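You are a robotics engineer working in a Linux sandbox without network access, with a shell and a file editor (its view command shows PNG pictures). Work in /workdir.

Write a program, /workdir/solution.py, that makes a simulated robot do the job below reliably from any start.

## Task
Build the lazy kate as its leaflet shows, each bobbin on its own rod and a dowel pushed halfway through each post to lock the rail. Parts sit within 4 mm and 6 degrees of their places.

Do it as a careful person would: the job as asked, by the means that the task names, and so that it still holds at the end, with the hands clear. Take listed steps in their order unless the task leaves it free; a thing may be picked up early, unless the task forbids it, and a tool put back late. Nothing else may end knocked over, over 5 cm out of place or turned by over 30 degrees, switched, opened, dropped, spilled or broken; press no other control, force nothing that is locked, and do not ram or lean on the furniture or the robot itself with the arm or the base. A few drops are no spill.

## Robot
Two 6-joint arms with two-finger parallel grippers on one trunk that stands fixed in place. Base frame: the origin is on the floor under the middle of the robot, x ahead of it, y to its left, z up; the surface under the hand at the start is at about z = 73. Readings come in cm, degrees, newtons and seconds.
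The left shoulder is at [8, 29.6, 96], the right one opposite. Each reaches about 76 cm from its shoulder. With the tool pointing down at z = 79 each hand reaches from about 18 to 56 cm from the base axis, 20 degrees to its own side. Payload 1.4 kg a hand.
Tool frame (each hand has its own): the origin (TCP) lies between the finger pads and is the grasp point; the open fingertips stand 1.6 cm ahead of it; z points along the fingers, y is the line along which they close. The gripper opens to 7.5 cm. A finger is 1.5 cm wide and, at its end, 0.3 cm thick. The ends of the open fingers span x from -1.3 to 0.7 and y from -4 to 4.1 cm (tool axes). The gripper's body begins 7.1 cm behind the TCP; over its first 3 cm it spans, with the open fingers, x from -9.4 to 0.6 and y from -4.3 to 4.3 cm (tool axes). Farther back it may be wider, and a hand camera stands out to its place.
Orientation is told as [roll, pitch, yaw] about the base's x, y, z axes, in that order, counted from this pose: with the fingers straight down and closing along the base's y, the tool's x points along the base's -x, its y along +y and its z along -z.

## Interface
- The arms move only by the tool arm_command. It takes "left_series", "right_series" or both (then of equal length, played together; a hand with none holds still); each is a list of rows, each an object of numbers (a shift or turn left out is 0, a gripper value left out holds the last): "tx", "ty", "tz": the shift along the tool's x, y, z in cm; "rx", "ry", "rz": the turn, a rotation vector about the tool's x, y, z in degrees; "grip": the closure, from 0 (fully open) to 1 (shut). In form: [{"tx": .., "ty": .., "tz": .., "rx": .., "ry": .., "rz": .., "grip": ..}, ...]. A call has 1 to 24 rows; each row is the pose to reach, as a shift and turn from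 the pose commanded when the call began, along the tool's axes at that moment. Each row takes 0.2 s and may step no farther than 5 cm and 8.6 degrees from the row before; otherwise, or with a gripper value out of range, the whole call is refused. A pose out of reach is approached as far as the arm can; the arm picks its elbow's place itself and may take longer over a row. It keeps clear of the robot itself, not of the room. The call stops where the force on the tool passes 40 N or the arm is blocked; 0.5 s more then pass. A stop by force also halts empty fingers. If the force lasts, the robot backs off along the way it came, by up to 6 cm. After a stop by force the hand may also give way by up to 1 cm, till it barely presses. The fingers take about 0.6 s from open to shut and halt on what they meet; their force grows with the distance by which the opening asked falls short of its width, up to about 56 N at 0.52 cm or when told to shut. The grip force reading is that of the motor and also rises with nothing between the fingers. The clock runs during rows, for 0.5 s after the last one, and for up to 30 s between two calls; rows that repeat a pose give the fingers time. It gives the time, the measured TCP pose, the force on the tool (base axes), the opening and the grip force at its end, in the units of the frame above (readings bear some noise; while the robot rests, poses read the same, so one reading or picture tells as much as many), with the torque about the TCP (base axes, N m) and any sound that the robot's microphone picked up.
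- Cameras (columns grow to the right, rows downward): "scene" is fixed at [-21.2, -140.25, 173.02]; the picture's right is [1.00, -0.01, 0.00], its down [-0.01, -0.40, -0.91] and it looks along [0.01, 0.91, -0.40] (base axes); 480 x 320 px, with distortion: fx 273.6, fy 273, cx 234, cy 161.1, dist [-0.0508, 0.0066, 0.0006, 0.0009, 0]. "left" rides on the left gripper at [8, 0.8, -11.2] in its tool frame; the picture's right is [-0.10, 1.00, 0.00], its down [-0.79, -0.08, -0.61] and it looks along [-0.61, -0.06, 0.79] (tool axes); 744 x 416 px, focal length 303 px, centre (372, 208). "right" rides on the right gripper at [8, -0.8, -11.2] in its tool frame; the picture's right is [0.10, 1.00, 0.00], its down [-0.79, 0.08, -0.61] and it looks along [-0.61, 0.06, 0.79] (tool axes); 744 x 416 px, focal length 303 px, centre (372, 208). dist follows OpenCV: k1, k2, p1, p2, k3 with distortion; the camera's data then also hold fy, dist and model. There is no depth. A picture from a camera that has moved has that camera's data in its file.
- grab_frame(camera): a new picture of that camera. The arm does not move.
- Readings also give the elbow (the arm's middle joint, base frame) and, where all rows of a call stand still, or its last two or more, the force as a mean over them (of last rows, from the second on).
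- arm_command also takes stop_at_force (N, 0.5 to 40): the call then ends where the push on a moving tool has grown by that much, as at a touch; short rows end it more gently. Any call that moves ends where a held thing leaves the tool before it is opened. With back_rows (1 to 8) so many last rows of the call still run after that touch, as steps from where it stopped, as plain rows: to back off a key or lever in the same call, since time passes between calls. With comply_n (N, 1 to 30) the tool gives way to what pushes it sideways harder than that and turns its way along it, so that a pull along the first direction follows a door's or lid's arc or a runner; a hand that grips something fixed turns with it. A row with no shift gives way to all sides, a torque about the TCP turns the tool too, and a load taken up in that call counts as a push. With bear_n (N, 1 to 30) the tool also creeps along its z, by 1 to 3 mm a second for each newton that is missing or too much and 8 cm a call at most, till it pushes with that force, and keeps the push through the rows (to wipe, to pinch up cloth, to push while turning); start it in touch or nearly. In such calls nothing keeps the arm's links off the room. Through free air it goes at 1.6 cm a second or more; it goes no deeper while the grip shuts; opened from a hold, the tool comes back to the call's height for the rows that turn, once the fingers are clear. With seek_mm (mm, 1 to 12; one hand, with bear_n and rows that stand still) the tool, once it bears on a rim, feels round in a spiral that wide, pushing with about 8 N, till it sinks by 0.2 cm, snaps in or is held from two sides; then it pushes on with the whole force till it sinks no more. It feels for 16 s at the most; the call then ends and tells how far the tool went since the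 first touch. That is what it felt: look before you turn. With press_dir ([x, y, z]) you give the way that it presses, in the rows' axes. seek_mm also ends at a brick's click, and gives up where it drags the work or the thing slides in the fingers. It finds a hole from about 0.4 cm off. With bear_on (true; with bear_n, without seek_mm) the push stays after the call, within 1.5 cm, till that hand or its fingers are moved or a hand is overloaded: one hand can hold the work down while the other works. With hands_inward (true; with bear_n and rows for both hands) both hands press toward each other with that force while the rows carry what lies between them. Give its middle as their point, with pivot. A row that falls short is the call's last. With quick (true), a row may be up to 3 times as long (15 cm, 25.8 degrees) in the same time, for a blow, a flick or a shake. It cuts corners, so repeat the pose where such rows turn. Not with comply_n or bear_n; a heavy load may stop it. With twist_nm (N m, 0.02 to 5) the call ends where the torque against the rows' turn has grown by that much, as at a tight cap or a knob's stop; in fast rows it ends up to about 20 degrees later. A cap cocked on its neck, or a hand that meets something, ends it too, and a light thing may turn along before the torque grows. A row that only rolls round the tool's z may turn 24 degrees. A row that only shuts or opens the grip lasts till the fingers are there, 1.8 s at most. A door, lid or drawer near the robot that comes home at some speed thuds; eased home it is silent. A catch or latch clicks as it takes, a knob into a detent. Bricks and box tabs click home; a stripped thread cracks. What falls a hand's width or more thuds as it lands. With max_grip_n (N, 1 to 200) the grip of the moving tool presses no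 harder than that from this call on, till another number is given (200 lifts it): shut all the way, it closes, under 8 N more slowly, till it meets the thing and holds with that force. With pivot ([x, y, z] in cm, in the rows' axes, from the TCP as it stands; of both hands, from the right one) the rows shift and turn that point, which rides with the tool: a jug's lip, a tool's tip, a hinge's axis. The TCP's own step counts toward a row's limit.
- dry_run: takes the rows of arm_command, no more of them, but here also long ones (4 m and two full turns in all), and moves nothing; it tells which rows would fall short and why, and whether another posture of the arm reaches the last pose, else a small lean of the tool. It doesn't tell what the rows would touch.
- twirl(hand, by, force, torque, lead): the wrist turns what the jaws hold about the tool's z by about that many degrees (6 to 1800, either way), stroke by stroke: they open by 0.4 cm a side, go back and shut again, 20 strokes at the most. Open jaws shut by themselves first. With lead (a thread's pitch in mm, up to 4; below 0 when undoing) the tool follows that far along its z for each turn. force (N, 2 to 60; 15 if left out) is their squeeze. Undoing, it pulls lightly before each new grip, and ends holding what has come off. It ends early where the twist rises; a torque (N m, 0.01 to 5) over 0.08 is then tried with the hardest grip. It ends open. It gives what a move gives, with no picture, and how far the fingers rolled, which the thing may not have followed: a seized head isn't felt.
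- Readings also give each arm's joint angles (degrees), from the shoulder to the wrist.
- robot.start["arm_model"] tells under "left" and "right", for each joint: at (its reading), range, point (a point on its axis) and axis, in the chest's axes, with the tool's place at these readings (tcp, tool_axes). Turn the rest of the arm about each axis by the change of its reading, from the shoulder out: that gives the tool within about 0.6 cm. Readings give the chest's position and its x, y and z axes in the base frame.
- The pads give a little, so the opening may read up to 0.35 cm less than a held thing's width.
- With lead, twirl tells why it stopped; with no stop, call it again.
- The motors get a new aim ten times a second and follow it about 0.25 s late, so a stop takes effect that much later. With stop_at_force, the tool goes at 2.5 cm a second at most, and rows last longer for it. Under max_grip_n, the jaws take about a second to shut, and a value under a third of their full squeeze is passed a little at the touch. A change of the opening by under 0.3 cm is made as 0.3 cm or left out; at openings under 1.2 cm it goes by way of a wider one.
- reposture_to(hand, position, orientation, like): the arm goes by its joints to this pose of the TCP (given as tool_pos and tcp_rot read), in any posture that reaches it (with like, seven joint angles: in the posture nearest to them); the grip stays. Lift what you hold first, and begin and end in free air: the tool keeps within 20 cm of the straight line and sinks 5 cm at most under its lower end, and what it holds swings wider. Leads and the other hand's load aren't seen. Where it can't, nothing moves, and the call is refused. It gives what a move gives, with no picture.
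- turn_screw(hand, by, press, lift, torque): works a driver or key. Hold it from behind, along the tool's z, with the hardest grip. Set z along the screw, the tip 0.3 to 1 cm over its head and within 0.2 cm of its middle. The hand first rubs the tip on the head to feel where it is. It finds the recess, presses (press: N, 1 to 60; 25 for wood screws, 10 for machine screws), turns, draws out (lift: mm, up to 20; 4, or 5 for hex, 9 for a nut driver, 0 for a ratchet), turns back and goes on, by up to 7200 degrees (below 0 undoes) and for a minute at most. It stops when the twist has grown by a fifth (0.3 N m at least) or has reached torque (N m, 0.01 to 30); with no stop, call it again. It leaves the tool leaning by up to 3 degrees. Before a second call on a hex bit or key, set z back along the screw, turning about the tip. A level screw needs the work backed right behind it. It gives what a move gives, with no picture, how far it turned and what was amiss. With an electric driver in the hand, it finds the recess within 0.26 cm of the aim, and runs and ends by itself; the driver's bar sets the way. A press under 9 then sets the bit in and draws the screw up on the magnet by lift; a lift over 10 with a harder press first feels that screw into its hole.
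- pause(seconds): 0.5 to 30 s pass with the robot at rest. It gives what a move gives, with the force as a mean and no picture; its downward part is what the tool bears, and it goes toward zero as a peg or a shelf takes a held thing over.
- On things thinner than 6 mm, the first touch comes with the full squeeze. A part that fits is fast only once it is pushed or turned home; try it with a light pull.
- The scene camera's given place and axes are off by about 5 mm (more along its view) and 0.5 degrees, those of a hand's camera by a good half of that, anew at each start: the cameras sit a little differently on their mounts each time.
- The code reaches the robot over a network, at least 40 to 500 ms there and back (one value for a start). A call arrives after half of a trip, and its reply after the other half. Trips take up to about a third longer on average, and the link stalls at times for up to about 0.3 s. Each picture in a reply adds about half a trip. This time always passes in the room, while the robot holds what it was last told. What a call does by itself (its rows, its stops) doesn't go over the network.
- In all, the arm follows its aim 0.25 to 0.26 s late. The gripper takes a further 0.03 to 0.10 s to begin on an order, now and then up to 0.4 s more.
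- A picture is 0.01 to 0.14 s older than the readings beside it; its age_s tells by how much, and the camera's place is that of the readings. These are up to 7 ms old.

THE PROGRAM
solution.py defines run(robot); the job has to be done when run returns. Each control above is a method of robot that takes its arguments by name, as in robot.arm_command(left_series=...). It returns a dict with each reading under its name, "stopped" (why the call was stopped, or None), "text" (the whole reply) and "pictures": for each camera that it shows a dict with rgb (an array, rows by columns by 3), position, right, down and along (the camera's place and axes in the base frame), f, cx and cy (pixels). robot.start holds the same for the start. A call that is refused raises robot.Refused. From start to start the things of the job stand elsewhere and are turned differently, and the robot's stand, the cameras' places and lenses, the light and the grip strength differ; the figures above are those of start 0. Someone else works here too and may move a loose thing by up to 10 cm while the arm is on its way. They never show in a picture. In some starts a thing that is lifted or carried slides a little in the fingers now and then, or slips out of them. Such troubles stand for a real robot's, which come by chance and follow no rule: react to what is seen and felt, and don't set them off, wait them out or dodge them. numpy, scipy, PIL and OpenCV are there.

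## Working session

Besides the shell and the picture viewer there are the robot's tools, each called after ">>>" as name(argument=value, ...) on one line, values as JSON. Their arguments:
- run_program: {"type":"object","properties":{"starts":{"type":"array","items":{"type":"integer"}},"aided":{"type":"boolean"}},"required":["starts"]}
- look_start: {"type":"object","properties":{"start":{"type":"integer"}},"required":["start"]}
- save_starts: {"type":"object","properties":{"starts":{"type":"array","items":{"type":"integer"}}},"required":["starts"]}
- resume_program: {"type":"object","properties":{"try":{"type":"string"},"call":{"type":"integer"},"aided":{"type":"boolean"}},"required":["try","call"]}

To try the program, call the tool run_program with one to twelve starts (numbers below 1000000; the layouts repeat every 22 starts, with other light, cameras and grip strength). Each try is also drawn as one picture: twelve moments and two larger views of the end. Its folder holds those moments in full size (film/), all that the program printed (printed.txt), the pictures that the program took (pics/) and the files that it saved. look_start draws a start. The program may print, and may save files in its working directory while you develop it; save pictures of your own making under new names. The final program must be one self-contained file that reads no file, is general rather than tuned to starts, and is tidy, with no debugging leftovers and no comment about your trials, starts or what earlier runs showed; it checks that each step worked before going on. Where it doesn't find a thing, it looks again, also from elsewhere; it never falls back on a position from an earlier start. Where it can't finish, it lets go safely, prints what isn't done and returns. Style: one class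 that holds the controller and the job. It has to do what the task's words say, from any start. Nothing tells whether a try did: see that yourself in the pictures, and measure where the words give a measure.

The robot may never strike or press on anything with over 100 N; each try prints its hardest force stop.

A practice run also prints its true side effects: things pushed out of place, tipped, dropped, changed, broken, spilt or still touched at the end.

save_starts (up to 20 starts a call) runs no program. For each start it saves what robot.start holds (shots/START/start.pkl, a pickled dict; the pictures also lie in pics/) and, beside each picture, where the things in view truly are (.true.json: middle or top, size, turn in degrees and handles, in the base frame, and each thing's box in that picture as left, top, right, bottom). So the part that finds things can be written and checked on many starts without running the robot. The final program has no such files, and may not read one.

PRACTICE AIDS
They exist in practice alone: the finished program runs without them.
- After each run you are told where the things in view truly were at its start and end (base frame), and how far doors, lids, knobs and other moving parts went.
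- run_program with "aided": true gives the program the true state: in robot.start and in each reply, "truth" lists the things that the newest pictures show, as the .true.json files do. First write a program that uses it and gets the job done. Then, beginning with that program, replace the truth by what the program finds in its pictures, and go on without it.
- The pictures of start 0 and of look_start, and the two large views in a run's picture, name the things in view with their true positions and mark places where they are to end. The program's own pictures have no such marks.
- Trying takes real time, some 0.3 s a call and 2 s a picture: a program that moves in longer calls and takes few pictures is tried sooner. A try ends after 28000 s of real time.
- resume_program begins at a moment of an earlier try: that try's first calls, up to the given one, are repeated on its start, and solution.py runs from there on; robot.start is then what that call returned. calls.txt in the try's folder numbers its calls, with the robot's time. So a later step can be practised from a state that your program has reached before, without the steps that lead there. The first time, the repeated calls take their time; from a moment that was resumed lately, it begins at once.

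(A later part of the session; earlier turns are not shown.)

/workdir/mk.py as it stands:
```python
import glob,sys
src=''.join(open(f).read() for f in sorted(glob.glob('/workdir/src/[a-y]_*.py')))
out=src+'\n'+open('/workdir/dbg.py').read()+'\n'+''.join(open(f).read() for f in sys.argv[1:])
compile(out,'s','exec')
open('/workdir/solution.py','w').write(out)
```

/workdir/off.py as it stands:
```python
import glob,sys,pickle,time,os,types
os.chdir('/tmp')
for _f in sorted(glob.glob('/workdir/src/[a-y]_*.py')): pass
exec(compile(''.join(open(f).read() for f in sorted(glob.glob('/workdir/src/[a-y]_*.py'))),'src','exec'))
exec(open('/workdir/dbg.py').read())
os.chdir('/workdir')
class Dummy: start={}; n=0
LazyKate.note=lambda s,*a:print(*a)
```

```bash
cd /workdir && ls && wc -l src/*.py dbg.py mk.py off.py dev.py && cat src/a_geom.py src/b_model.py
```

```text
ba.py
base0.py
cams.pkl
crop.py
dbg.py
dev.py
kin0.py
lib0.py
mk.py
mont.py
off.py
pics
rough.py
runs
shots
solution.py
src
start0
t1.py
t2.py
t3.py
t4.py
t5.py
t6.py
tab.py
v
x1.py
x2.py
x3.py
x4.py
x5.py
x6.py
x7.py
xlib.py
xlib2.py
    71 src/a_geom.py
    93 src/b_model.py
   321 src/c_vision.py
   245 src/d_arm.py
   133 src/e_errors.py
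   237 src/e_parts.py
   180 src/f_ctrl.py
   224 src/g_see.py
   172 src/h_grasp.py
   152 src/i_job.py
    51 dbg.py
     5 mk.py
     8 off.py
    36 dev.py
  1928 total
"""Builds the lazy kate with two soft arms, guided by their hand cameras.

Lengths are in cm and angles in degrees. Poses are 4 x 4 matrices. The kit's frame has its origin on the mat
under the middle of the base, with x towards the leaflet, y to the left and z up.
"""
from types import SimpleNamespace

import cv2
import numpy as np
from scipy.sparse.csgraph import dijkstra
from scipy.spatial.transform import Rotation

X, Y, Z = np.eye(3)


# ---------------------------------------------------------------- poses

def turn(vector):
    """Rotation matrix of a rotation vector in degrees."""
    return cv2.Rodrigues(np.radians(np.asarray(vector, float)))[0]


def turn_of(matrix):
    """Rotation vector, in degrees, of a rotation matrix or of a pose."""
    return Rotation.from_matrix(matrix[:3, :3]).as_rotvec(degrees=True)


def pose(place=(0, 0, 0), axes=None):
    result = np.eye(4)
    result[:3, 3] = place
    if axes is not None:
        result[:3, :3] = axes
    return result


def inverse(frame):
    return pose(-frame[:3, :3].T @ frame[:3, 3], frame[:3, :3].T)


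def carry(frame, points):
    return np.asarray(points, float) @ frame[:3, :3].T + frame[:3, 3]


def shifted(frame, shift):
    return pose(frame[:3, 3] + shift, frame[:3, :3])


def twisted(frame, twist, centre):
    """The frame after a shift (twist[:3]) and a turn (twist[3:]) about a point."""
    axes = turn(twist[3:])
    return pose(centre + twist[:3] - axes @ centre, axes) @ frame


def twist_between(start, end, centre):
    """The twist about a point that brings one frame to another."""
    motion = end @ inverse(start)
    return np.r_[carry(motion, centre) - centre, turn_of(motion)]


def unit(vectors):
    return vectors / np.maximum(np.linalg.norm(vectors, axis=-1, keepdims=True), 1e-9)


def cross(a, b):
    return a[..., [1, 2, 0]] * b[..., [2, 0, 1]] - a[..., [2, 0, 1]] * b[..., [1, 2, 0]]


def angle_between(a, b):
    return float(np.degrees(np.arccos(np.clip(unit(a) @ unit(b), -1, 1))))


# ---------------------------------------------------------------- the kit's shapes

COLOURS = {
    'mat': (110, 140, 165), 'table': (175, 115, 70), 'pine': (225, 172, 100), 'walnut': (100, 60, 38),
    'leather': (115, 68, 50), 'cherry': (195, 115, 70), 'steel': (130, 112, 96), 'maple': (220, 195, 140),
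    'red': (160, 35, 40), 'yellow': (190, 160, 25), 'blue': (30, 50, 125), 'black': (42, 42, 44),
    'ring': (150, 125, 70), 'paper': (235, 228, 210), 'hole': (60, 42, 26), 'room': (200, 188, 175),
}


def block(colour, centre, size, bevel=0.0, axes=None, edges=True):
    return SimpleNamespace(kind='block', colour=colour, frame=pose(centre, axes), half=np.array(size) / 2,
                           bevel=bevel, edges=edges)


def cylinder(colour, centre, diameter, length, bevel=0.0, axes=None, edges=True):
    solid = block(colour, centre, (diameter, diameter, length), bevel, axes, edges)
    solid.kind = 'cylinder'
    return solid


def hole(centre, size, axes=None):
    """The mouth of a hole in a face: round for one size, else rectangular."""
    half = np.r_[np.broadcast_to(size, 2), 0] / 2
    return SimpleNamespace(kind='slot' if np.ndim(size) else 'bore', colour='hole', frame=pose(centre, axes),
                           half=half, bevel=0.0, edges=True)


def body(name, solids, frame=None):
    return SimpleNamespace(name=name, solids=solids, frame=np.eye(4) if frame is None else frame)


def without(things, unwanted):
    return [thing for thing in things if not any(thing is other for other in unwanted)]


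FLIP = turn((180, 0, 0))
BASE_TOP = 2.4
ROW_X = 1.2
POST_Y = 12.8
ROD_Y = 7.0
CROSS_HOLE = 14.7
GUIDE_HOLE = (-3.7, -3.5)
PEG_HOLE = (-3.5, 10.0)
POST_STANDS = [(0, 26), (0, 35)]
ROD_STANDS = [(10, 24), (10, 30.5), (10, 37)]
WASHER_STANDS = [(-10, 23), (-10, 30.5), (-10, 38)]
DOWEL_STANDS = [(-12.5, -24), (-12.5, -30)]
GUIDE_STAND = (10, -37)
PEG_STAND = (-11, -37)
RAIL_STAND = (-14, 0)

BASE = [block('pine', (0, 0, 1.2), (11.2, 31, 2.4)),
        *[hole((ROW_X, y, BASE_TOP), (1.42, 1.82)) for y in (-POST_Y, POST_Y)],
        *[hole((ROW_X, y, BASE_TOP), 0.78) for y in (-ROD_Y, 0, ROD_Y)],
        hole((*GUIDE_HOLE, BASE_TOP), (0.83, 1.23)), hole((*PEG_HOLE, BASE_TOP), 1.03)]
BOARD = [block('mat', (9, 0, -0.45), (58, 86, 0.9)),
         block('pine', (-6.05, 0, 0.3), (0.7, 18.6, 0.6)),
         *[block('pine', (0, y, 0.3), (6.7, 0.75, 0.6)) for y in (-15.97, 15.97)],
         *[block('pine', (x, y, 1.0), (2.9, 3.3, 2.0)) for x, y in POST_STANDS],
         *[block('pine', (x, y, 1.5), (2.3, 2.3, 3.0)) for x, y in ROD_STANDS],
         block('pine', (*GUIDE_STAND, 0.85), (2.3, 2.7, 1.7)),
         block('pine', (*PEG_STAND, 0.85), (2.5, 2.5, 1.7)), hole((*PEG_STAND, 1.7), 1.1),
         *[block('pine', (x + dx, y, 0.72), (0.8, 1.9, 1.44), edges=False) for x, y in DOWEL_STANDS for dx in (-2, 2)],
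         *[block('pine', (x, y, 0.4), (2.2, 2.2, 0.8), edges=False) for x, y in WASHER_STANDS],
         *[block('pine', (RAIL_STAND[0], y, 0.4), (3.6, 0.8, 0.8), edges=False) for y in (-10, 10)]]
POST = [block('walnut', (0, 0, 0.9), (1.4, 1.8, 1.8)), block('walnut', (0, 0, 7.4), (2.38, 2.78, 11.2), 0.15),
        block('walnut', (0, 0, 14.6), (1.4, 1.8, 3.2), 0.05),
        *[hole((0.7 * side, 0, CROSS_HOLE), 0.78, turn((0, 90 * side, 0))) for side in (-1, 1)]]
ROD = [cylinder('steel', (0, 0, 7.5), 0.78, 15, 0.2)]
WASHER = [cylinder('leather', (0, 0, 0.25), 4.18, 0.5), hole((0, 0, 0.5), 0.95), hole((0, 0, 0), 0.95, FLIP)]
DOWEL = [cylinder('cherry', (0, 0, 3.2), 0.7, 6.4, 0.1)]
RAIL = [block('pine', (0, 0, 0.6), (3, 30, 1.2)),
        *[hole((0, y, z), size, axes) for z, axes in ((1.2, None), (0, FLIP)) for y, size in
          ((-POST_Y, (1.49, 1.88)), (-ROD_Y, 1.06), (0, 1.06), (ROD_Y, 1.06), (POST_Y, (1.49, 1.88)))]]
GUIDE = [block('maple', (0, 0, 0.75), (0.8, 1.2, 1.5)), block('maple', (0, 0, 4.05), (1.38, 1.8, 5.1), 0.15),
         cylinder('ring', (0, 0, 7.55), 1.8, 0.25, axes=turn((0, 90, 0)), edges=False)]
PEG = [cylinder('black', (0, 0, 0.8), 0.97, 1.6, 0.1), cylinder('black', (0, 0, 2.15), 1.38, 1.3, 0.1),
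       cylinder('black', (0, 0, 3.7), 2.18, 2.0, 0.3)]


def bobbin_shape(colour):
    return [cylinder('maple', (0, 0, 0.25), 5.58, 0.5), cylinder(colour, (0, 0, 5), 4.82, 9),
            cylinder('maple', (0, 0, 9.75), 5.58, 0.5), hole((0, 0, 10), 0.85), hole((0, 0, 0), 0.85, FLIP)]


TABLE = [block('table', (9, 0, -2.4), (70, 150, 3), edges=False)]
LEAFLET = [block('paper', (28.1, 0, 13.25), (0.6, 42, 32.6), axes=turn((0, 35.6, 0)), edges=False)]
TRUNK = [block('black', (1, 0, 70), (26, 92, 40)), block('black', (-2, 0, 120), (10, 10, 70))]
KIT_GUESS = (44, 3, 73.9)
LOOSE_HEIGHT = 11.0
```

```bash
cd /workdir && cat src/c_vision.py src/d_arm.py
```

```text
# ---------------------------------------------------------------- pictures

def tone(rgb):
    """Log brightness and two log colour ratios: their differences do not depend on light or colour cast."""
    red, green, blue = np.moveaxis(np.log(np.asarray(rgb, np.float32) + 12), -1, 0)
    return np.stack([(red + green + blue) / 6, red - green, (red + green) / 2 - blue], -1)


TONES = {name: tone(rgb) for name, rgb in COLOURS.items()}


def make_view(picture):
    """A camera's picture with its lens and its pose (x right, y down, z along)."""
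    rgb = np.asarray(picture['rgb'], np.float32)
    axes = Rotation.from_matrix(np.array([picture['right'], picture['down'], picture['along']]).T).as_matrix()
    return SimpleNamespace(rgb=rgb, tone=tone(cv2.GaussianBlur(rgb, (0, 0), 0.7)), focal=picture['f'],
                           centre=np.array([picture['cx'], picture['cy']]) - 0.5,
                           frame=pose(picture['position'], axes), hidden=np.zeros(rgb.shape[:2], bool))


def project(view, points):
    """Pixels and depths of points."""
    local = (points - view.frame[:3, 3]) @ view.frame[:3, :3]
    return local[..., :2] / np.maximum(local[..., 2:], 0.1) * view.focal + view.centre, local[..., 2]


def rays_of(view, pixels):
    flat = (np.asarray(pixels, float) - view.centre) / view.focal
    return unit(np.concatenate([flat, np.ones_like(flat[..., :1])], -1)) @ view.frame[:3, :3].T


def in_sight(view, pixels, margin=3):
    """Which pixels lie in the picture and not behind the fingers."""
    height, width = view.hidden.shape
    inside = np.all((pixels > margin) & (pixels < (width - 1 - margin, height - 1 - margin)), -1)
    spots = np.where(inside[..., None], pixels + 0.5, 0).astype(int)
    return inside & ~view.hidden[spots[..., 1], spots[..., 0]]


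def cast(bodies, origin, rays):
    """For each ray: the distance to the first solid, that solid's tone, and its body's index."""
    reach = np.full(len(rays), 1e3)
    tones = np.tile(TONES['room'], (len(rays), 1))
    owner = np.full(len(rays), -1)
    for index, thing in enumerate(bodies):
        for solid in thing.solids:
            if solid.colour == 'hole':
                continue
            frame = thing.frame @ solid.frame
            offset = frame[:3, 3] - origin
            near = np.flatnonzero(offset @ offset - (rays @ offset) ** 2 < solid.half @ solid.half)
            if not len(near):
                continue
            start, way = -offset @ frame[:3, :3], rays[near] @ frame[:3, :3] + 1e-9
            low, high = (-solid.half - start) / way, (solid.half - start) / way
            enter, leave = np.minimum(low, high), np.maximum(low, high)
            if solid.kind == 'cylinder':
                a, b = (way[:, :2] ** 2).sum(1), way[:, :2] @ start[:2]
                square = b * b - a * (start[:2] @ start[:2] - solid.half[0] ** 2)
                root = np.sign(square) * np.sqrt(np.abs(square))
                enter[:, :2], leave[:, :2] = ((-b - root) / a)[:, None], ((-b + root) / a)[:, None]
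            enter, leave = enter.max(1), leave.min(1)
            hit = (enter < leave) & (enter > 0) & (enter < reach[near])
            reach[near[hit]], tones[near[hit]], owner[near[hit]] = enter[hit], TONES[solid.colour], index
    return reach, tones, owner


def solid_outline(solid, eye, spacing):
    """Points on a solid's edges as seen from eye, with tangents, outward ways and kinds, in its own frame.

    Kinds: 0 a silhouette, 1 a crease between two faces in view, 2 a hole's mouth.
    """
    half, bevel, found = solid.half, solid.bevel, []

    def add(points, tangents, outward, kind):
        found.append(np.column_stack([points, np.broadcast_to(tangents, points.shape),
                                      np.broadcast_to(outward, points.shape), np.broadcast_to(kind, len(points))]))

    def along(axis, least=2):
        length = max(half[axis] - bevel - 0.6 * spacing, 0.4 * half[axis])
        return np.linspace(-length, length, int(np.clip(2 * length / spacing, least, 70)))[:, None] * np.eye(3)[axis]

    def ring(least):
        count = 2 * int(np.clip(np.pi * half[0] / spacing, least, 30))
        angles = (np.arange(count) + 0.5) * 2 * np.pi / count
        return np.column_stack([np.cos(angles), np.sin(angles), np.zeros(count)])

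    if solid.kind == 'bore' and eye[2] > 0.2 * np.linalg.norm(eye):
        radial = ring(8)
        add(radial * half[0], cross(Z, radial), radial, 2)
    elif solid.kind == 'slot' and eye[2] > 0.2 * np.linalg.norm(eye):
        for axis in (0, 1):
            for side in (np.eye(3)[1 - axis], -np.eye(3)[1 - axis]):
                add(along(axis, 4) + side * half, np.eye(3)[axis], side, 2)
    elif solid.kind == 'block':
        for axis in range(3):
            for first in (np.eye(3)[axis - 1], -np.eye(3)[axis - 1]):
                for second in (np.eye(3)[axis - 2], -np.eye(3)[axis - 2]):
                    corner = (first + second) * (half - bevel)
                    facing = int((eye - corner) @ first > bevel) + int((eye - corner) @ second > bevel)
                    if facing == 1 or (facing == 2 and not bevel):
                        side = unit(cross(np.eye(3)[axis], eye - corner))
                        side *= np.sign(side @ (first + second) + 1e-9)
                        add(along(axis) + corner + bevel * side, np.eye(3)[axis], side, facing - 1)
    elif solid.kind == 'cylinder':
        distance = np.linalg.norm(eye[:2])
        if distance > 1.05 * half[0]:
            toward, sine = np.r_[eye[:2], 0] / distance, half[0] / distance
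            for sign in (-1, 1):
                side = sine * toward + sign * np.sqrt(1 - sine ** 2) * cross(Z, toward)
                add(along(2) + half[0] * side, Z, side, 0)
        radial = ring(6)
        for end in (Z, -Z):
            points = radial * (half[0] - bevel) + end * (half[2] - bevel)
            facing = (((eye - points) * radial).sum(1) > bevel).astype(int) + ((eye - points) @ end > bevel)
            side = unit(cross(cross(Z, radial), eye - points))
            side *= np.sign((side * (radial + end)).sum(1, keepdims=True) + 1e-9)
            keep = (facing == 1) | ((facing == 2) & (bevel == 0))
            add((points + 0.8 * bevel * side)[keep], cross(Z, radial)[keep], side[keep], facing[keep] - 1)
    return np.vstack(found) if found else np.zeros((0, 10))


def outline(view, bodies, scene, spacing=4.0):
    """The edges of some bodies that a view should show within a scene, with the contrast expected across each."""
    eye, rows = view.frame[:3, 3], [np.zeros((0, 15))]
    for thing in bodies:
        index = next(k for k, other in enumerate(scene) if other is thing)
        for number, solid in enumerate(thing.solids):
            frame = thing.frame @ solid.frame
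            local = (frame[:3, 3] - eye) @ view.frame[:3, :3]
            if not solid.edges or np.any(np.abs(local[:2]) > local[2] * np.array([1.3, 0.75]) + 1.7 * solid.half.max()):
                continue
            edge = solid_outline(solid, carry(inverse(frame), eye), spacing * np.linalg.norm(local) / view.focal)
            rows.append(np.column_stack([carry(frame, edge[:, :3]), edge[:, 3:6] @ frame[:3, :3].T,
                                         edge[:, 6:9] @ frame[:3, :3].T, edge[:, 9],
                                         np.tile([*TONES[solid.colour], index, number], (len(edge), 1))]))
    rows = np.vstack(rows)
    pixels, depth = project(view, rows[:, :3])
    keep = (depth > 2) & in_sight(view, pixels)
    rows, pixels = rows[keep], pixels[keep]
    points, kind = rows[:, :3], rows[:, 9].astype(int)
    tangent = unit(project(view, points + 0.01 * rows[:, 3:6])[0] - pixels)
    normal = tangent[:, ::-1] * (1, -1)
    normal *= np.sign(((project(view, points + 0.01 * rows[:, 6:9])[0] - pixels) * normal).sum(1, keepdims=True))
    count, distance = len(points), np.linalg.norm(points - eye, axis=1)
    reach, tones, _ = cast(scene, eye, rays_of(view, np.vstack([pixels, pixels + 2 * normal, pixels - 2 * normal])))
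    reach = reach.reshape(3, count)
    contrast = rows[:, 10:13] - tones[count:2 * count]
    contrast[kind == 2] = (-0.5, 0, 0)
    strength = np.linalg.norm(contrast, axis=1)
    keep = (reach[0] > distance - 0.45) & (reach.min(0) > distance - 1.0)
    keep &= (kind == 1) | (strength > 0.12)
    contrast[kind == 1] = (1, 0, 0)
    return SimpleNamespace(points=points[keep], normal=normal[keep], kind=kind[keep], contrast=unit(contrast[keep]),
                           strength=np.where(kind == 1, 0.25, strength)[keep], owner=rows[keep, 13].astype(int),
                           solid=rows[keep, 14].astype(int))


def sample(image, pixels):
    """The image at fractional pixels, given as rows by columns by 2."""
    return cv2.remap(image, pixels.astype(np.float32), None, cv2.INTER_LINEAR, borderMode=cv2.BORDER_REPLICATE)


def edge_scores(edges, steps):
    """How well steps in tone (edges by places by 3) match the contrast expected at each edge, from 0 to 1."""
    match = np.einsum('nsc,nc->ns', steps, edges.contrast)
    match = np.where(edges.kind[:, None] == 1, np.abs(match), np.maximum(match, 0))
    return match / (match + 0.25 * edges.strength[:, None] + 0.04)


def find_edges(view, edges, width):
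    """Searches across each expected edge. Gives the pixel found and how sure it is."""
    pixels = project(view, edges.points)[0]
    offsets = np.arange(-width - 3, width + 3.1, 0.5)
    line = pixels[:, None] + offsets[:, None] * edges.normal[:, None]
    aside = edges.normal[:, None, ::-1] * (0.7, -0.7)
    tones = sample(view.tone, line)
    colours = (sample(view.rgb, line + aside) + sample(view.rgb, line - aside) + sample(view.rgb, line)) / 3
    scores = edge_scores(edges, tones[:, 4:-8] - tones[:, 8:-4])
    peak = np.pad((scores[:, 1:-1] >= scores[:, :-2]) & (scores[:, 1:-1] > scores[:, 2:]), ((0, 0), (1, 1)))
    best = np.argmax(scores * peak * np.exp(-0.5 * (offsets[6:-6] / (1.3 * width)) ** 2), 1)
    rows = np.arange(len(best))
    window = colours[rows[:, None], best[:, None] + np.arange(1, 12)]
    step = window[:, :2].mean(1) - window[:, -2:].mean(1)
    slope = np.einsum('nsc,nc->ns', window[:, :-2] - window[:, 2:], step)
    slope = np.maximum(slope - 0.3 * slope.max(1, keepdims=True), 0) + 1e-6
    offset = offsets[best + 6] + slope @ np.linspace(-2, 2, 9) / slope.sum(1)
    found = pixels + offset[:, None] * edges.normal
    return found, (scores * peak)[rows, best] * in_sight(view, found)


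def edge_slopes(view, edges, points, centre):
    """How far each edge moves across itself, in pixels, for each part of a twist of its body about a point."""
    local = (points - view.frame[:3, 3]) @ view.frame[:3, :3]
    inward = -(edges.normal * local[:, :2]).sum(1) / local[:, 2]
    slope = (np.column_stack([edges.normal, inward]) * view.focal / local[:, 2:]) @ view.frame[:3, :3].T
    return np.hstack([slope, np.radians(cross(points - centre, slope))])


def thinned(edges, count):
    pick = np.linspace(0, len(edges.points) - 1, min(len(edges.points), count)).astype(int)
    return SimpleNamespace(**{name: values[pick] for name, values in vars(edges).items()})


def edge_support(view, edges, spots, stride):
    """How well a view supports each of many placings of some edges (edges by placings by 2)."""
    across = stride * edges.normal[:, None]
    scores = edge_scores(edges, sample(view.tone, spots - across) - sample(view.tone, spots + across))
    return np.where(edges.kind == 1, 0.3, 1.0) @ np.where(in_sight(view, spots), scores, 0.3)


def best_shift(view, edges, width):
    """The shift in pixels, up to a width, at which the expected edges match the picture best."""
    edges, stride = thinned(edges, 260), 1.5 if width < 12 else 2.5
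    steps = np.arange(-(width // stride), width // stride + 1) * stride
    shifts = np.stack(np.meshgrid(steps, steps), -1).reshape(-1, 2)
    support = edge_support(view, edges, project(view, edges.points)[0][:, None] + shifts, stride)
    return shifts[np.argmax(support / len(edges.points) - 0.035 * ((shifts / width) ** 2).sum(1))]


def fit_twist(sightings, centre, offset, spread, width):
    """The twist about a point that lays edges onto what views show, held to a prior.

    sightings: pairs of a view and edges. The prior puts the twist at -offset, with the covariance spread.
    Gives the twist, its covariance and, for each sighting, which edges were found where they should be.
    """
    found = [find_edges(view, edges, width) for view, edges in sightings]
    prior = np.linalg.inv(spread)
    twist, agree, information = np.zeros(6), [], prior
    for scale in np.geomspace(max(0.7 * width, 1.0), max(0.2 * width, 0.7), 5):
        information, pull, agree = prior.copy(), -prior @ (twist + offset), []
        motion = twisted(np.eye(4), twist, centre)
        for (view, edges), (pixels, sure) in zip(sightings, found):
            points = carry(motion, edges.points)
            miss = ((pixels - project(view, points)[0]) * edges.normal).sum(1)
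            weight = np.clip((sure - 0.2) / 0.35, 0, 1) * np.array([1.0, 0.3, 1.5])[edges.kind]
            weight = weight / (1 + (miss / scale) ** 2) ** 2 / scale ** 2
            slopes = edge_slopes(view, edges, points, centre)
            information += slopes.T @ (slopes * weight[:, None])
            pull += slopes.T @ (weight * miss)
            agree.append((np.abs(miss) < 1.2) & (sure > 0.3))
        twist = twist + np.linalg.solve(information, pull)
    return twist, np.linalg.inv(information), agree


def spread_of(shift, angle):
    """Covariance of a twist from its deviations."""
    return np.diag(np.r_[np.broadcast_to(shift, 3), np.broadcast_to(angle, 3)] ** 2.0)


def wobble(lever, shift, angle):
    """Covariance of the twist about a point when a body moves and turns about a pivot; lever leads from it there."""
    transfer = np.eye(6)
    transfer[:3, 3:] = np.radians(cross(np.eye(3), np.asarray(lever, float))).T
    return transfer @ spread_of(shift, angle) @ transfer.T


def share_found(sightings, agree):
    """The share of outline points that were found, creases left out, and how many were looked for."""
    flags = np.concatenate([ok[edges.kind != 1] for (_, edges), ok in zip(sightings, agree)] + [np.zeros(0, bool)])
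    return (flags.mean() if len(flags) else 0.0), len(flags)


def fit_camera(view, bodies, scene, spread, search):
    """Corrects a view's pose by the edges of bodies whose places are known. search is in pixels."""
    guess = view.frame
    result = SimpleNamespace(share=0.0, count=0, spread=spread)
    edges = outline(view, bodies, scene)
    if len(edges.points) < 20:
        return result
    right, down = best_shift(view, edges, search) / view.focal
    view.frame = view.frame @ pose(axes=turn(np.degrees([down, -right, 0]) * 0.85))
    for width in [w for w in (14, 9) if w < search] + [6, 4, 2.5, 2]:
        edges = outline(view, bodies, scene)
        if len(edges.points) < 20:
            break
< truncated lines 277-291 >
...ew, [moved], scene, 3.0)) for view in views]
        sightings = [(view, edges) for view, edges in sightings if len(edges.points) > 3]
        if not sightings:
            break
        centre = carry(moved.frame, thing.middle)
        offset = twist_between(guess, moved.frame, carry(guess, thing.middle))
        twist, result.spread, agree = fit_twist(sightings, centre, offset, spread, width)
        result.frame = moved.frame = twisted(moved.frame, twist, centre)
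        result.share, result.count = share_found(sightings, agree)
    return result


def scan_body(views, thing, scene, centre, spread):
    """Tries many twists about a point, drawn from a spread. Gives the body's pose after the best, if it is clearly better."""
    sightings = [(view, thinned(outline(view, [thing], scene, 3.0), 130)) for view in views]
    sightings = [(view, edges) for view, edges in sightings if len(edges.points) > 3]
    if not sightings:
        return None
    random, best = np.random.default_rng(0), np.zeros(6)
    for scale, stride, count in ((1.5, 2.5, 4000), (0.3, 1.5, 600)):
        twists = best + random.multivariate_normal(np.zeros(6), spread, count) * random.uniform(0, scale, (count, 1))
        twists[:2] = np.zeros(6), best
        turns, total = Rotation.from_rotvec(twists[:, 3:], degrees=True).as_matrix(), 0
        for view, edges in sightings:
            points = (turns @ (edges.points - centre).T).transpose(2, 0, 1) + centre + twists[:, :3]
            total = total + edge_support(view, edges, project(view, points)[0], stride)
        winner = np.argmax(total)
        best = twists[winner]
    return twisted(thing.frame, best, centre) if total[winner] > 1.06 * total[0] + 1 else None


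# ---------------------------------------------------------------- the arms

TOOL_DOWN = np.diag([-1.0, 1.0, -1.0])
FULL_GAP = 7.5
TAKING_PLAY, LEAVING_PLAY = 1.8, 0.8
JOINT_LEVERS = np.array([0.8, 0.8, 0.6, 0.35, 0.3, 0.2])

# A finger's outline from its own camera, as (x, y beyond the pad, z) in the tool frame.
FINGER_BACK = np.array([(0.6, 0.31, 1.55), (0.6, 0.455, 0.8), (0.6, 0.6, -0.11), (0.6, 0.745, -0.9),
                        (0.6, 0.985, -1.65), (0.6, 1.265, -2.3), (0.6, 1.5, -2.95), (0.6, 1.745, -3.45)])
FINGER_PAD = np.array([(0.5, 0.05, 1.6), (-0.45, 0.05, 1.6), (-0.9, 0.055, 1.16), (-1.27, 0.06, 0.77),
                       (-1.6, 0.05, 0.33), (-1.96, 0.065, -0.04), (-2.33, 0.08, -0.4)])
FINGER_ROOT = np.array([(0.6, 2.7, -5.2), (0.6, 2.9, -7), (-9.4, 2.9, -7), (-9.4, 0, -6), (-5, 0, -3.4), (0.6, 0, -7)])
# Balls (x, y, z, radius) that cover one finger and the rest of the hand.
FINGER_BALLS = np.array([(x, radius, z, radius) for z, radius, xs in [
    (1.38, 0.22, (0.4, 0.0, -0.4)), (0.6, 0.27, (0.35, -0.4, -1.1)), (-0.5, 0.38, (0.25, -0.9, -2.0)),
    (-1.9, 0.58, (0.05, -1.5, -3.0)), (-3.5, 0.9, (-0.25, -2.3, -4.3)), (-5.6, 1.35, (-0.7, -3.2, -5.7, -8.1))]
    for x in xs])
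HAND_BALLS = np.array([(x, y, -8.2, 1.6) for x in (-0.9, -3.3, -5.7, -8.0) for y in (-3.4, -1.1, 1.1, 3.4)]
                      + [(-4.4, 0, -11.5, 3.2), (-4.4, 0, -14.5, 3.2), (-4.4, 0, -17.5, 3.5), (-8.0, 0, -11, 1.8),
                         (0.5, 0, -12.7, 1.0), (3, 0, -12.6, 1.1), (5.5, 0, -12.4, 1.3), (8.6, 0, -12.1, 2.6)])


def tool_axes(tilt, heading, roll=0.0):
    """Axes of a tool that leans forward from pointing down, towards a heading, rolled about its own z."""
    return turn((0, 0, heading)) @ turn((0, -tilt, 0)) @ TOOL_DOWN @ turn((0, 0, roll))


def spin(axis, angles):
    """Rotation matrices about one of the three axes."""
    cosine, sine = np.cos(np.radians(angles)), np.sin(np.radians(angles))
    result = np.zeros(np.shape(angles) + (3, 3))
    first, second = (axis + 1) % 3, (axis + 2) % 3
    result[..., axis, axis] = 1
    result[..., first, first] = result[..., second, second] = cosine
    result[..., second, first], result[..., first, second] = sine, -sine
    return result


def make_linkage(model, chest):
    """The arm's links in its reference posture: upper arm up, forearm ahead, tool down. Joints count from there."""
    joints, reference = [0, 1, 3, 4, 5, 6], np.array([0, 0, 90, 90, 90, 0])
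    points = np.vstack([np.array(model['point'])[joints], model['tcp']]) + chest
    axes = unit(np.array(model['axis'], float)[joints])
    for k, change in enumerate(reference - np.array(model['at'])[joints]):
        motion = twisted(np.eye(4), np.r_[0, 0, 0, axes[k] * change], points[k])
        points[k:], axes[k:] = carry(motion, points[k:]), axes[k:] @ motion[:3, :3].T
    points[4, :2] = points[5, :2]
    limits = (np.array(model['range'])[joints] - reference[:, None]) * np.sign(axes.sum(1))[:, None]
    return SimpleNamespace(foot=points[0], links=np.diff(points[[0, 1, 2, 3, 4, 6]], axis=0), limits=np.sort(limits))


def forward(linkage, joints):
    """Tool poses for joint angles (any number by 6), with a point on each joint's axis and the axes."""
    joints = np.asarray(joints, float)
    frames = [spin(2, joints[..., 0])]
    for k, axis in enumerate((1, 1, 1, 0, 2)):
        frames.append(frames[-1] @ spin(axis, joints[..., k + 1]))
    points = [np.broadcast_to(linkage.foot, joints.shape[:-1] + (3,))]
    for k, link in zip((0, 1, 2, 3, 5), linkage.links):
        points.append(points[-1] + frames[k] @ link)
    tool = np.zeros(joints.shape[:-1] + (4, 4))
    tool[..., :3, :3], tool[..., :3, 3], tool[..., 3, 3] = frames[5] @ TOOL_DOWN, points[5], 1
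    axes = [frame[..., axis] for frame, axis in zip(frames, (2, 1, 1, 1, 0, 2))]
    return tool, np.stack(points[:5] + points[4:5], -2), np.stack(axes, -2)


def backward(linkage, tools):
    """Joint angles, elbow up, for tool poses. Out of reach, the arm comes out stretched."""
    axes = tools[..., :3, :3] @ TOOL_DOWN
    wrist = tools[..., :3, 3] - axes @ linkage.links[4] - linkage.foot
    swing = np.degrees(np.arctan2(wrist[..., 1], wrist[..., 0]))
    local = spin(2, -swing) @ axes
    pitch = np.arctan2(local[..., 0, 2], local[..., 2, 2])
    side = -np.arcsin(np.clip(local[..., 1, 2], -1, 1))
    roll = np.arctan2(local[..., 1, 0], local[..., 1, 1])
    offset, upper, fore, drop = linkage.links[:4, 2] + 1j * linkage.links[:4, 0]
    span = wrist[..., 2] + 1j * np.hypot(wrist[..., 0], wrist[..., 1]) - offset - drop * np.exp(1j * pitch)
    bend = np.arccos(np.clip((abs(span) ** 2 - abs(upper) ** 2 - abs(fore) ** 2) / (2 * abs(upper * fore)), -1, 1))
    elbow = bend - np.angle(fore / upper)
    shoulder = np.angle(span / (upper + fore * np.exp(1j * elbow)))
    rest = np.degrees(np.stack([shoulder, elbow, pitch - shoulder - elbow, side, roll], -1))
    return np.concatenate([swing[..., None], rest], -1)


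def joint_room(linkage, joints):
    """Degrees left before the nearest joint limit or a nearly stretched elbow."""
    stretched = -np.degrees(np.arctan2(linkage.links[2, 0], linkage.links[2, 2]))
    room = np.minimum(joints - linkage.limits[:, 0], linkage.limits[:, 1] - joints)
    room[..., 2] = np.minimum(room[..., 2], joints[..., 2] - stretched - 16)
    room[..., 4] -= 10
    return room.min(-1)


def sag_torques(points, axes):
    """Roughly the torque that the arm's own weight puts on each joint, in N m."""
    centres = np.array([(points[1] + points[2]) / 2, (points[2] + points[3]) / 2, points[4], points[4] - 6 * axes[5]])
    weights = np.array([15, 10, 4.5, 9]) * (np.array([1, 2, 3, 5]) >= np.arange(6)[:, None])
    moments = (cross(centres - points[:, None], -Z) * weights[..., None]).sum(1) / 100
    return (moments * axes).sum(1)


def hand_balls(gap):
    """Balls that cover a hand, for one gap between its fingers or for each of many."""
    finger = FINGER_BALLS + np.asarray(gap)[..., None, None] * (0, 0.5, 0, 0)
    rest = np.broadcast_to(HAND_BALLS, finger.shape[:-2] + HAND_BALLS.shape)
    return np.concatenate([finger, finger * (1, -1, 1, 1), rest], -2)


def shape_balls(solids):
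    """Balls that roughly fill a shape."""
    balls = []
    for solid in solids:
        if solid.colour == 'hole':
            continue
        radius = min(solid.half.min(), 1.2)
        counts = np.ceil((solid.half - radius) / max(radius, 0.5) - 0.05).astype(int) + 1
        spans = [np.linspace(radius - half, half - radius, count) for half, count in zip(solid.half, counts)]
        grid = np.stack(np.meshgrid(*spans), -1).reshape(-1, 3)
        if solid.kind == 'cylinder':
            rim = np.abs(grid[:, :2]).max(1) > solid.half[0] - radius - 1e-6
            grid = grid[rim]
            grid[:, :2] = unit(grid[:, :2]) * (solid.half[0] - radius)
        balls.append(np.column_stack([carry(solid.frame, grid), np.full(len(grid), radius)]))
    return np.vstack(balls)


def place_balls(frames, balls):
    """Balls carried by each of some poses."""
    centres = balls[..., :3] @ np.swapaxes(frames[..., :3, :3], -1, -2) + frames[..., None, :3, 3]
    return np.concatenate([centres, np.broadcast_to(balls[..., 3:], centres.shape[:-1] + (1,))], -1)


def link_balls(points):
    """Balls along the upper arm, the forearm and the wrist, from the joints' points."""
    steps = [(1, 0.5, 4.5), (1, 0.75, 4.5), (1, 1.0, 5.5), (2, 0.2, 5.0), (2, 0.4, 4.0), (2, 0.6, 4.0), (2, 0.8, 4.0),
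             (2, 1.0, 4.8), (3, 0.6, 5.0), (3, 1.0, 5.8)]
    centres = np.stack([points[..., k, :] * (1 - share) + points[..., k + 1, :] * share for k, share, _ in steps], -2)
    radii = np.broadcast_to(np.array(steps)[:, 2:], centres.shape[:-1] + (1,))
    return np.concatenate([centres, radii], -1)


def clearance(balls, bodies, horizon=6.0):
    """For each set of balls, its least distance from some bodies, up to a horizon."""
    flat = balls.reshape(-1, 4)
    least = np.full(len(flat), horizon)
    low, high = (flat[:, :3] - flat[:, 3:] - horizon).T.copy(), (flat[:, :3] + flat[:, 3:] + horizon).T.copy()
    for thing in bodies:
        for solid in thing.solids:
            if solid.colour == 'hole':
                continue
            frame = thing.frame @ solid.frame
            extent = np.abs(frame[:3, :3]) @ solid.half
            near = np.flatnonzero(low[2] < frame[2, 3] + extent[2])
            for axis in (1, 0):
                near = near[(low[axis, near] < frame[axis, 3] + extent[axis])
                            & (high[axis, near] > frame[axis, 3] - extent[axis])]
            if not len(near):
                continue
            local = np.abs((flat[near, :3] - frame[:3, 3]) @ frame[:3, :3])
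            if solid.kind == 'cylinder':
                local[:, 0] = local[:, 1] = np.hypot(local[:, 0], local[:, 1])
            beyond = (local - solid.half)[:, int(solid.kind == 'cylinder'):]
            distance = np.linalg.norm(np.maximum(beyond, 0), axis=1) + np.minimum(beyond.max(1), 0)
            least[near] = np.minimum(least[near], distance - flat[near, 3])
    return least.reshape(balls.shape[:-1]).min(-1)


def ball_clearance(balls, others):
    """For each set of balls, its least distance from one other set."""
    squares = (balls[..., :3] ** 2).sum(-1)[..., None] + (others[:, :3] ** 2).sum(-1) - 2 * balls[..., :3] @ others[:, :3].T
    return (np.sqrt(np.maximum(squares, 0)) - balls[..., 3:] - others[:, 3]).min((-1, -2))


def lowest(balls):
    return (balls[..., 2] - balls[..., 3]).min(-1)


def stirring(count, radius, way):
    """Shifts that circle round a way, out to a radius and back to the middle."""
    steps = np.arange(count)
    radii = radius * np.minimum(np.minimum(0.4 + 1.2 * steps / count, 1), (count - 1 - steps) / 3)
    first = unit(cross(way, Y if abs(way[1]) < 0.7 else X))
    angles = np.radians(45 * steps)[:, None]
    return radii[:, None] * (np.cos(angles) * first + np.sin(angles) * cross(way, first))


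def hide_balls(view, balls):
    """Marks what some balls cover in a view as hidden."""
    mask = view.hidden.astype(np.uint8)
    for (pixel, depth), radius in zip(zip(*project(view, balls[:, :3])), balls[:, 3]):
        if depth > radius and np.abs(pixel).max() < 2000:
            cv2.circle(mask, tuple(pixel.astype(int)), int((radius + 0.3) * view.focal / depth), 1, -1)
    view.hidden = mask > 0


def hide_fingers(view, tool, gap):
    """Marks what a hand's own fingers cover in its view as hidden."""
    mask = np.zeros(view.hidden.shape, np.uint8)
    pieces = [np.array([(x, y, z) for x in (-9.4, 0.7) for y in (-6.5, 6.5) for z in (-6.1, -9)])]
    for sign in (-1, 1):
        for corners in (np.vstack([FINGER_BACK[:4], FINGER_PAD]), np.vstack([FINGER_BACK[3:], FINGER_PAD[-1:], FINGER_ROOT])):
            pieces.append((corners + (0, gap / 2, 0)) * (1, sign, 1))
    for corners in pieces:
        cv2.fillConvexPoly(mask, cv2.convexHull(project(view, carry(tool, corners))[0].round().astype(np.int32)), 1)
    view.hidden = cv2.dilate(mask, np.ones((7, 7), np.uint8)) > 0


def finger_edges(view, gap):
    """The fingers' edges, for a view whose pose is given in the tool frame."""
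    points, normals = [], []
    for sign in (-1, 1):
        for line, outward in ((FINGER_BACK, 1), (FINGER_PAD, -1)):
            line = (line + (0, gap / 2, 0)) * (1, sign, 1)
            for start, end in zip(line[:-1], line[1:]):
                across = unit(np.subtract(*project(view, np.array([end, start]))[0]))[::-1] * (1, -1)
                points += [start + (end - start) * share for share in (0.15, 0.38, 0.62, 0.85)]
                normals += [across * np.sign(across[0] * sign * outward)] * 4
        tip = np.array([(0.6, sign * (gap / 2 + y), 1.6) for y in (0.12, 0.15, 0.18, 0.21, 0.24)])
        points, normals = points + list(tip), normals + [np.array([0.0, -1.0])] * len(tip)
    count = len(points)
    return SimpleNamespace(points=np.array(points), normal=np.array(normals), kind=np.zeros(count, int),
                           contrast=np.tile([-1.0, 0, 0], (count, 1)), strength=np.full(count, 0.4))


def fit_mount(views, gaps, nominal):
    """Where a camera truly sits in its tool's frame, from the fingers in its pictures. None if they don't show."""
    views = [SimpleNamespace(**{**vars(view), 'frame': nominal, 'hidden': np.zeros_like(view.hidden)}) for view in views]
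    best = (0.45, None)
    for depth in (-0.7, 0.0, 0.7):
        mount = nominal @ pose((0, 0, depth))
        views[0].frame = mount
        shift = best_shift(views[0], finger_edges(views[0], gaps[0]), 30)
        mount = mount @ pose(np.r_[-shift * (14.5 - depth) / views[0].focal, 0])
        for width in (8, 5, 3, 2, 2):
            for view in views:
                view.frame = mount
            sightings = [(view, finger_edges(view, gap)) for view, gap in zip(views, gaps)]
            twist, _, agree = fit_twist(sightings, mount[:3, 3], -twist_between(nominal, mount, mount[:3, 3]),
                                        spread_of(0.5, 0.15), width)
            mount = inverse(twisted(np.eye(4), twist, mount[:3, 3])) @ mount
        best = max(best, (share_found(sightings, agree)[0], mount), key=lambda pair: pair[0])
    return best[1]
```

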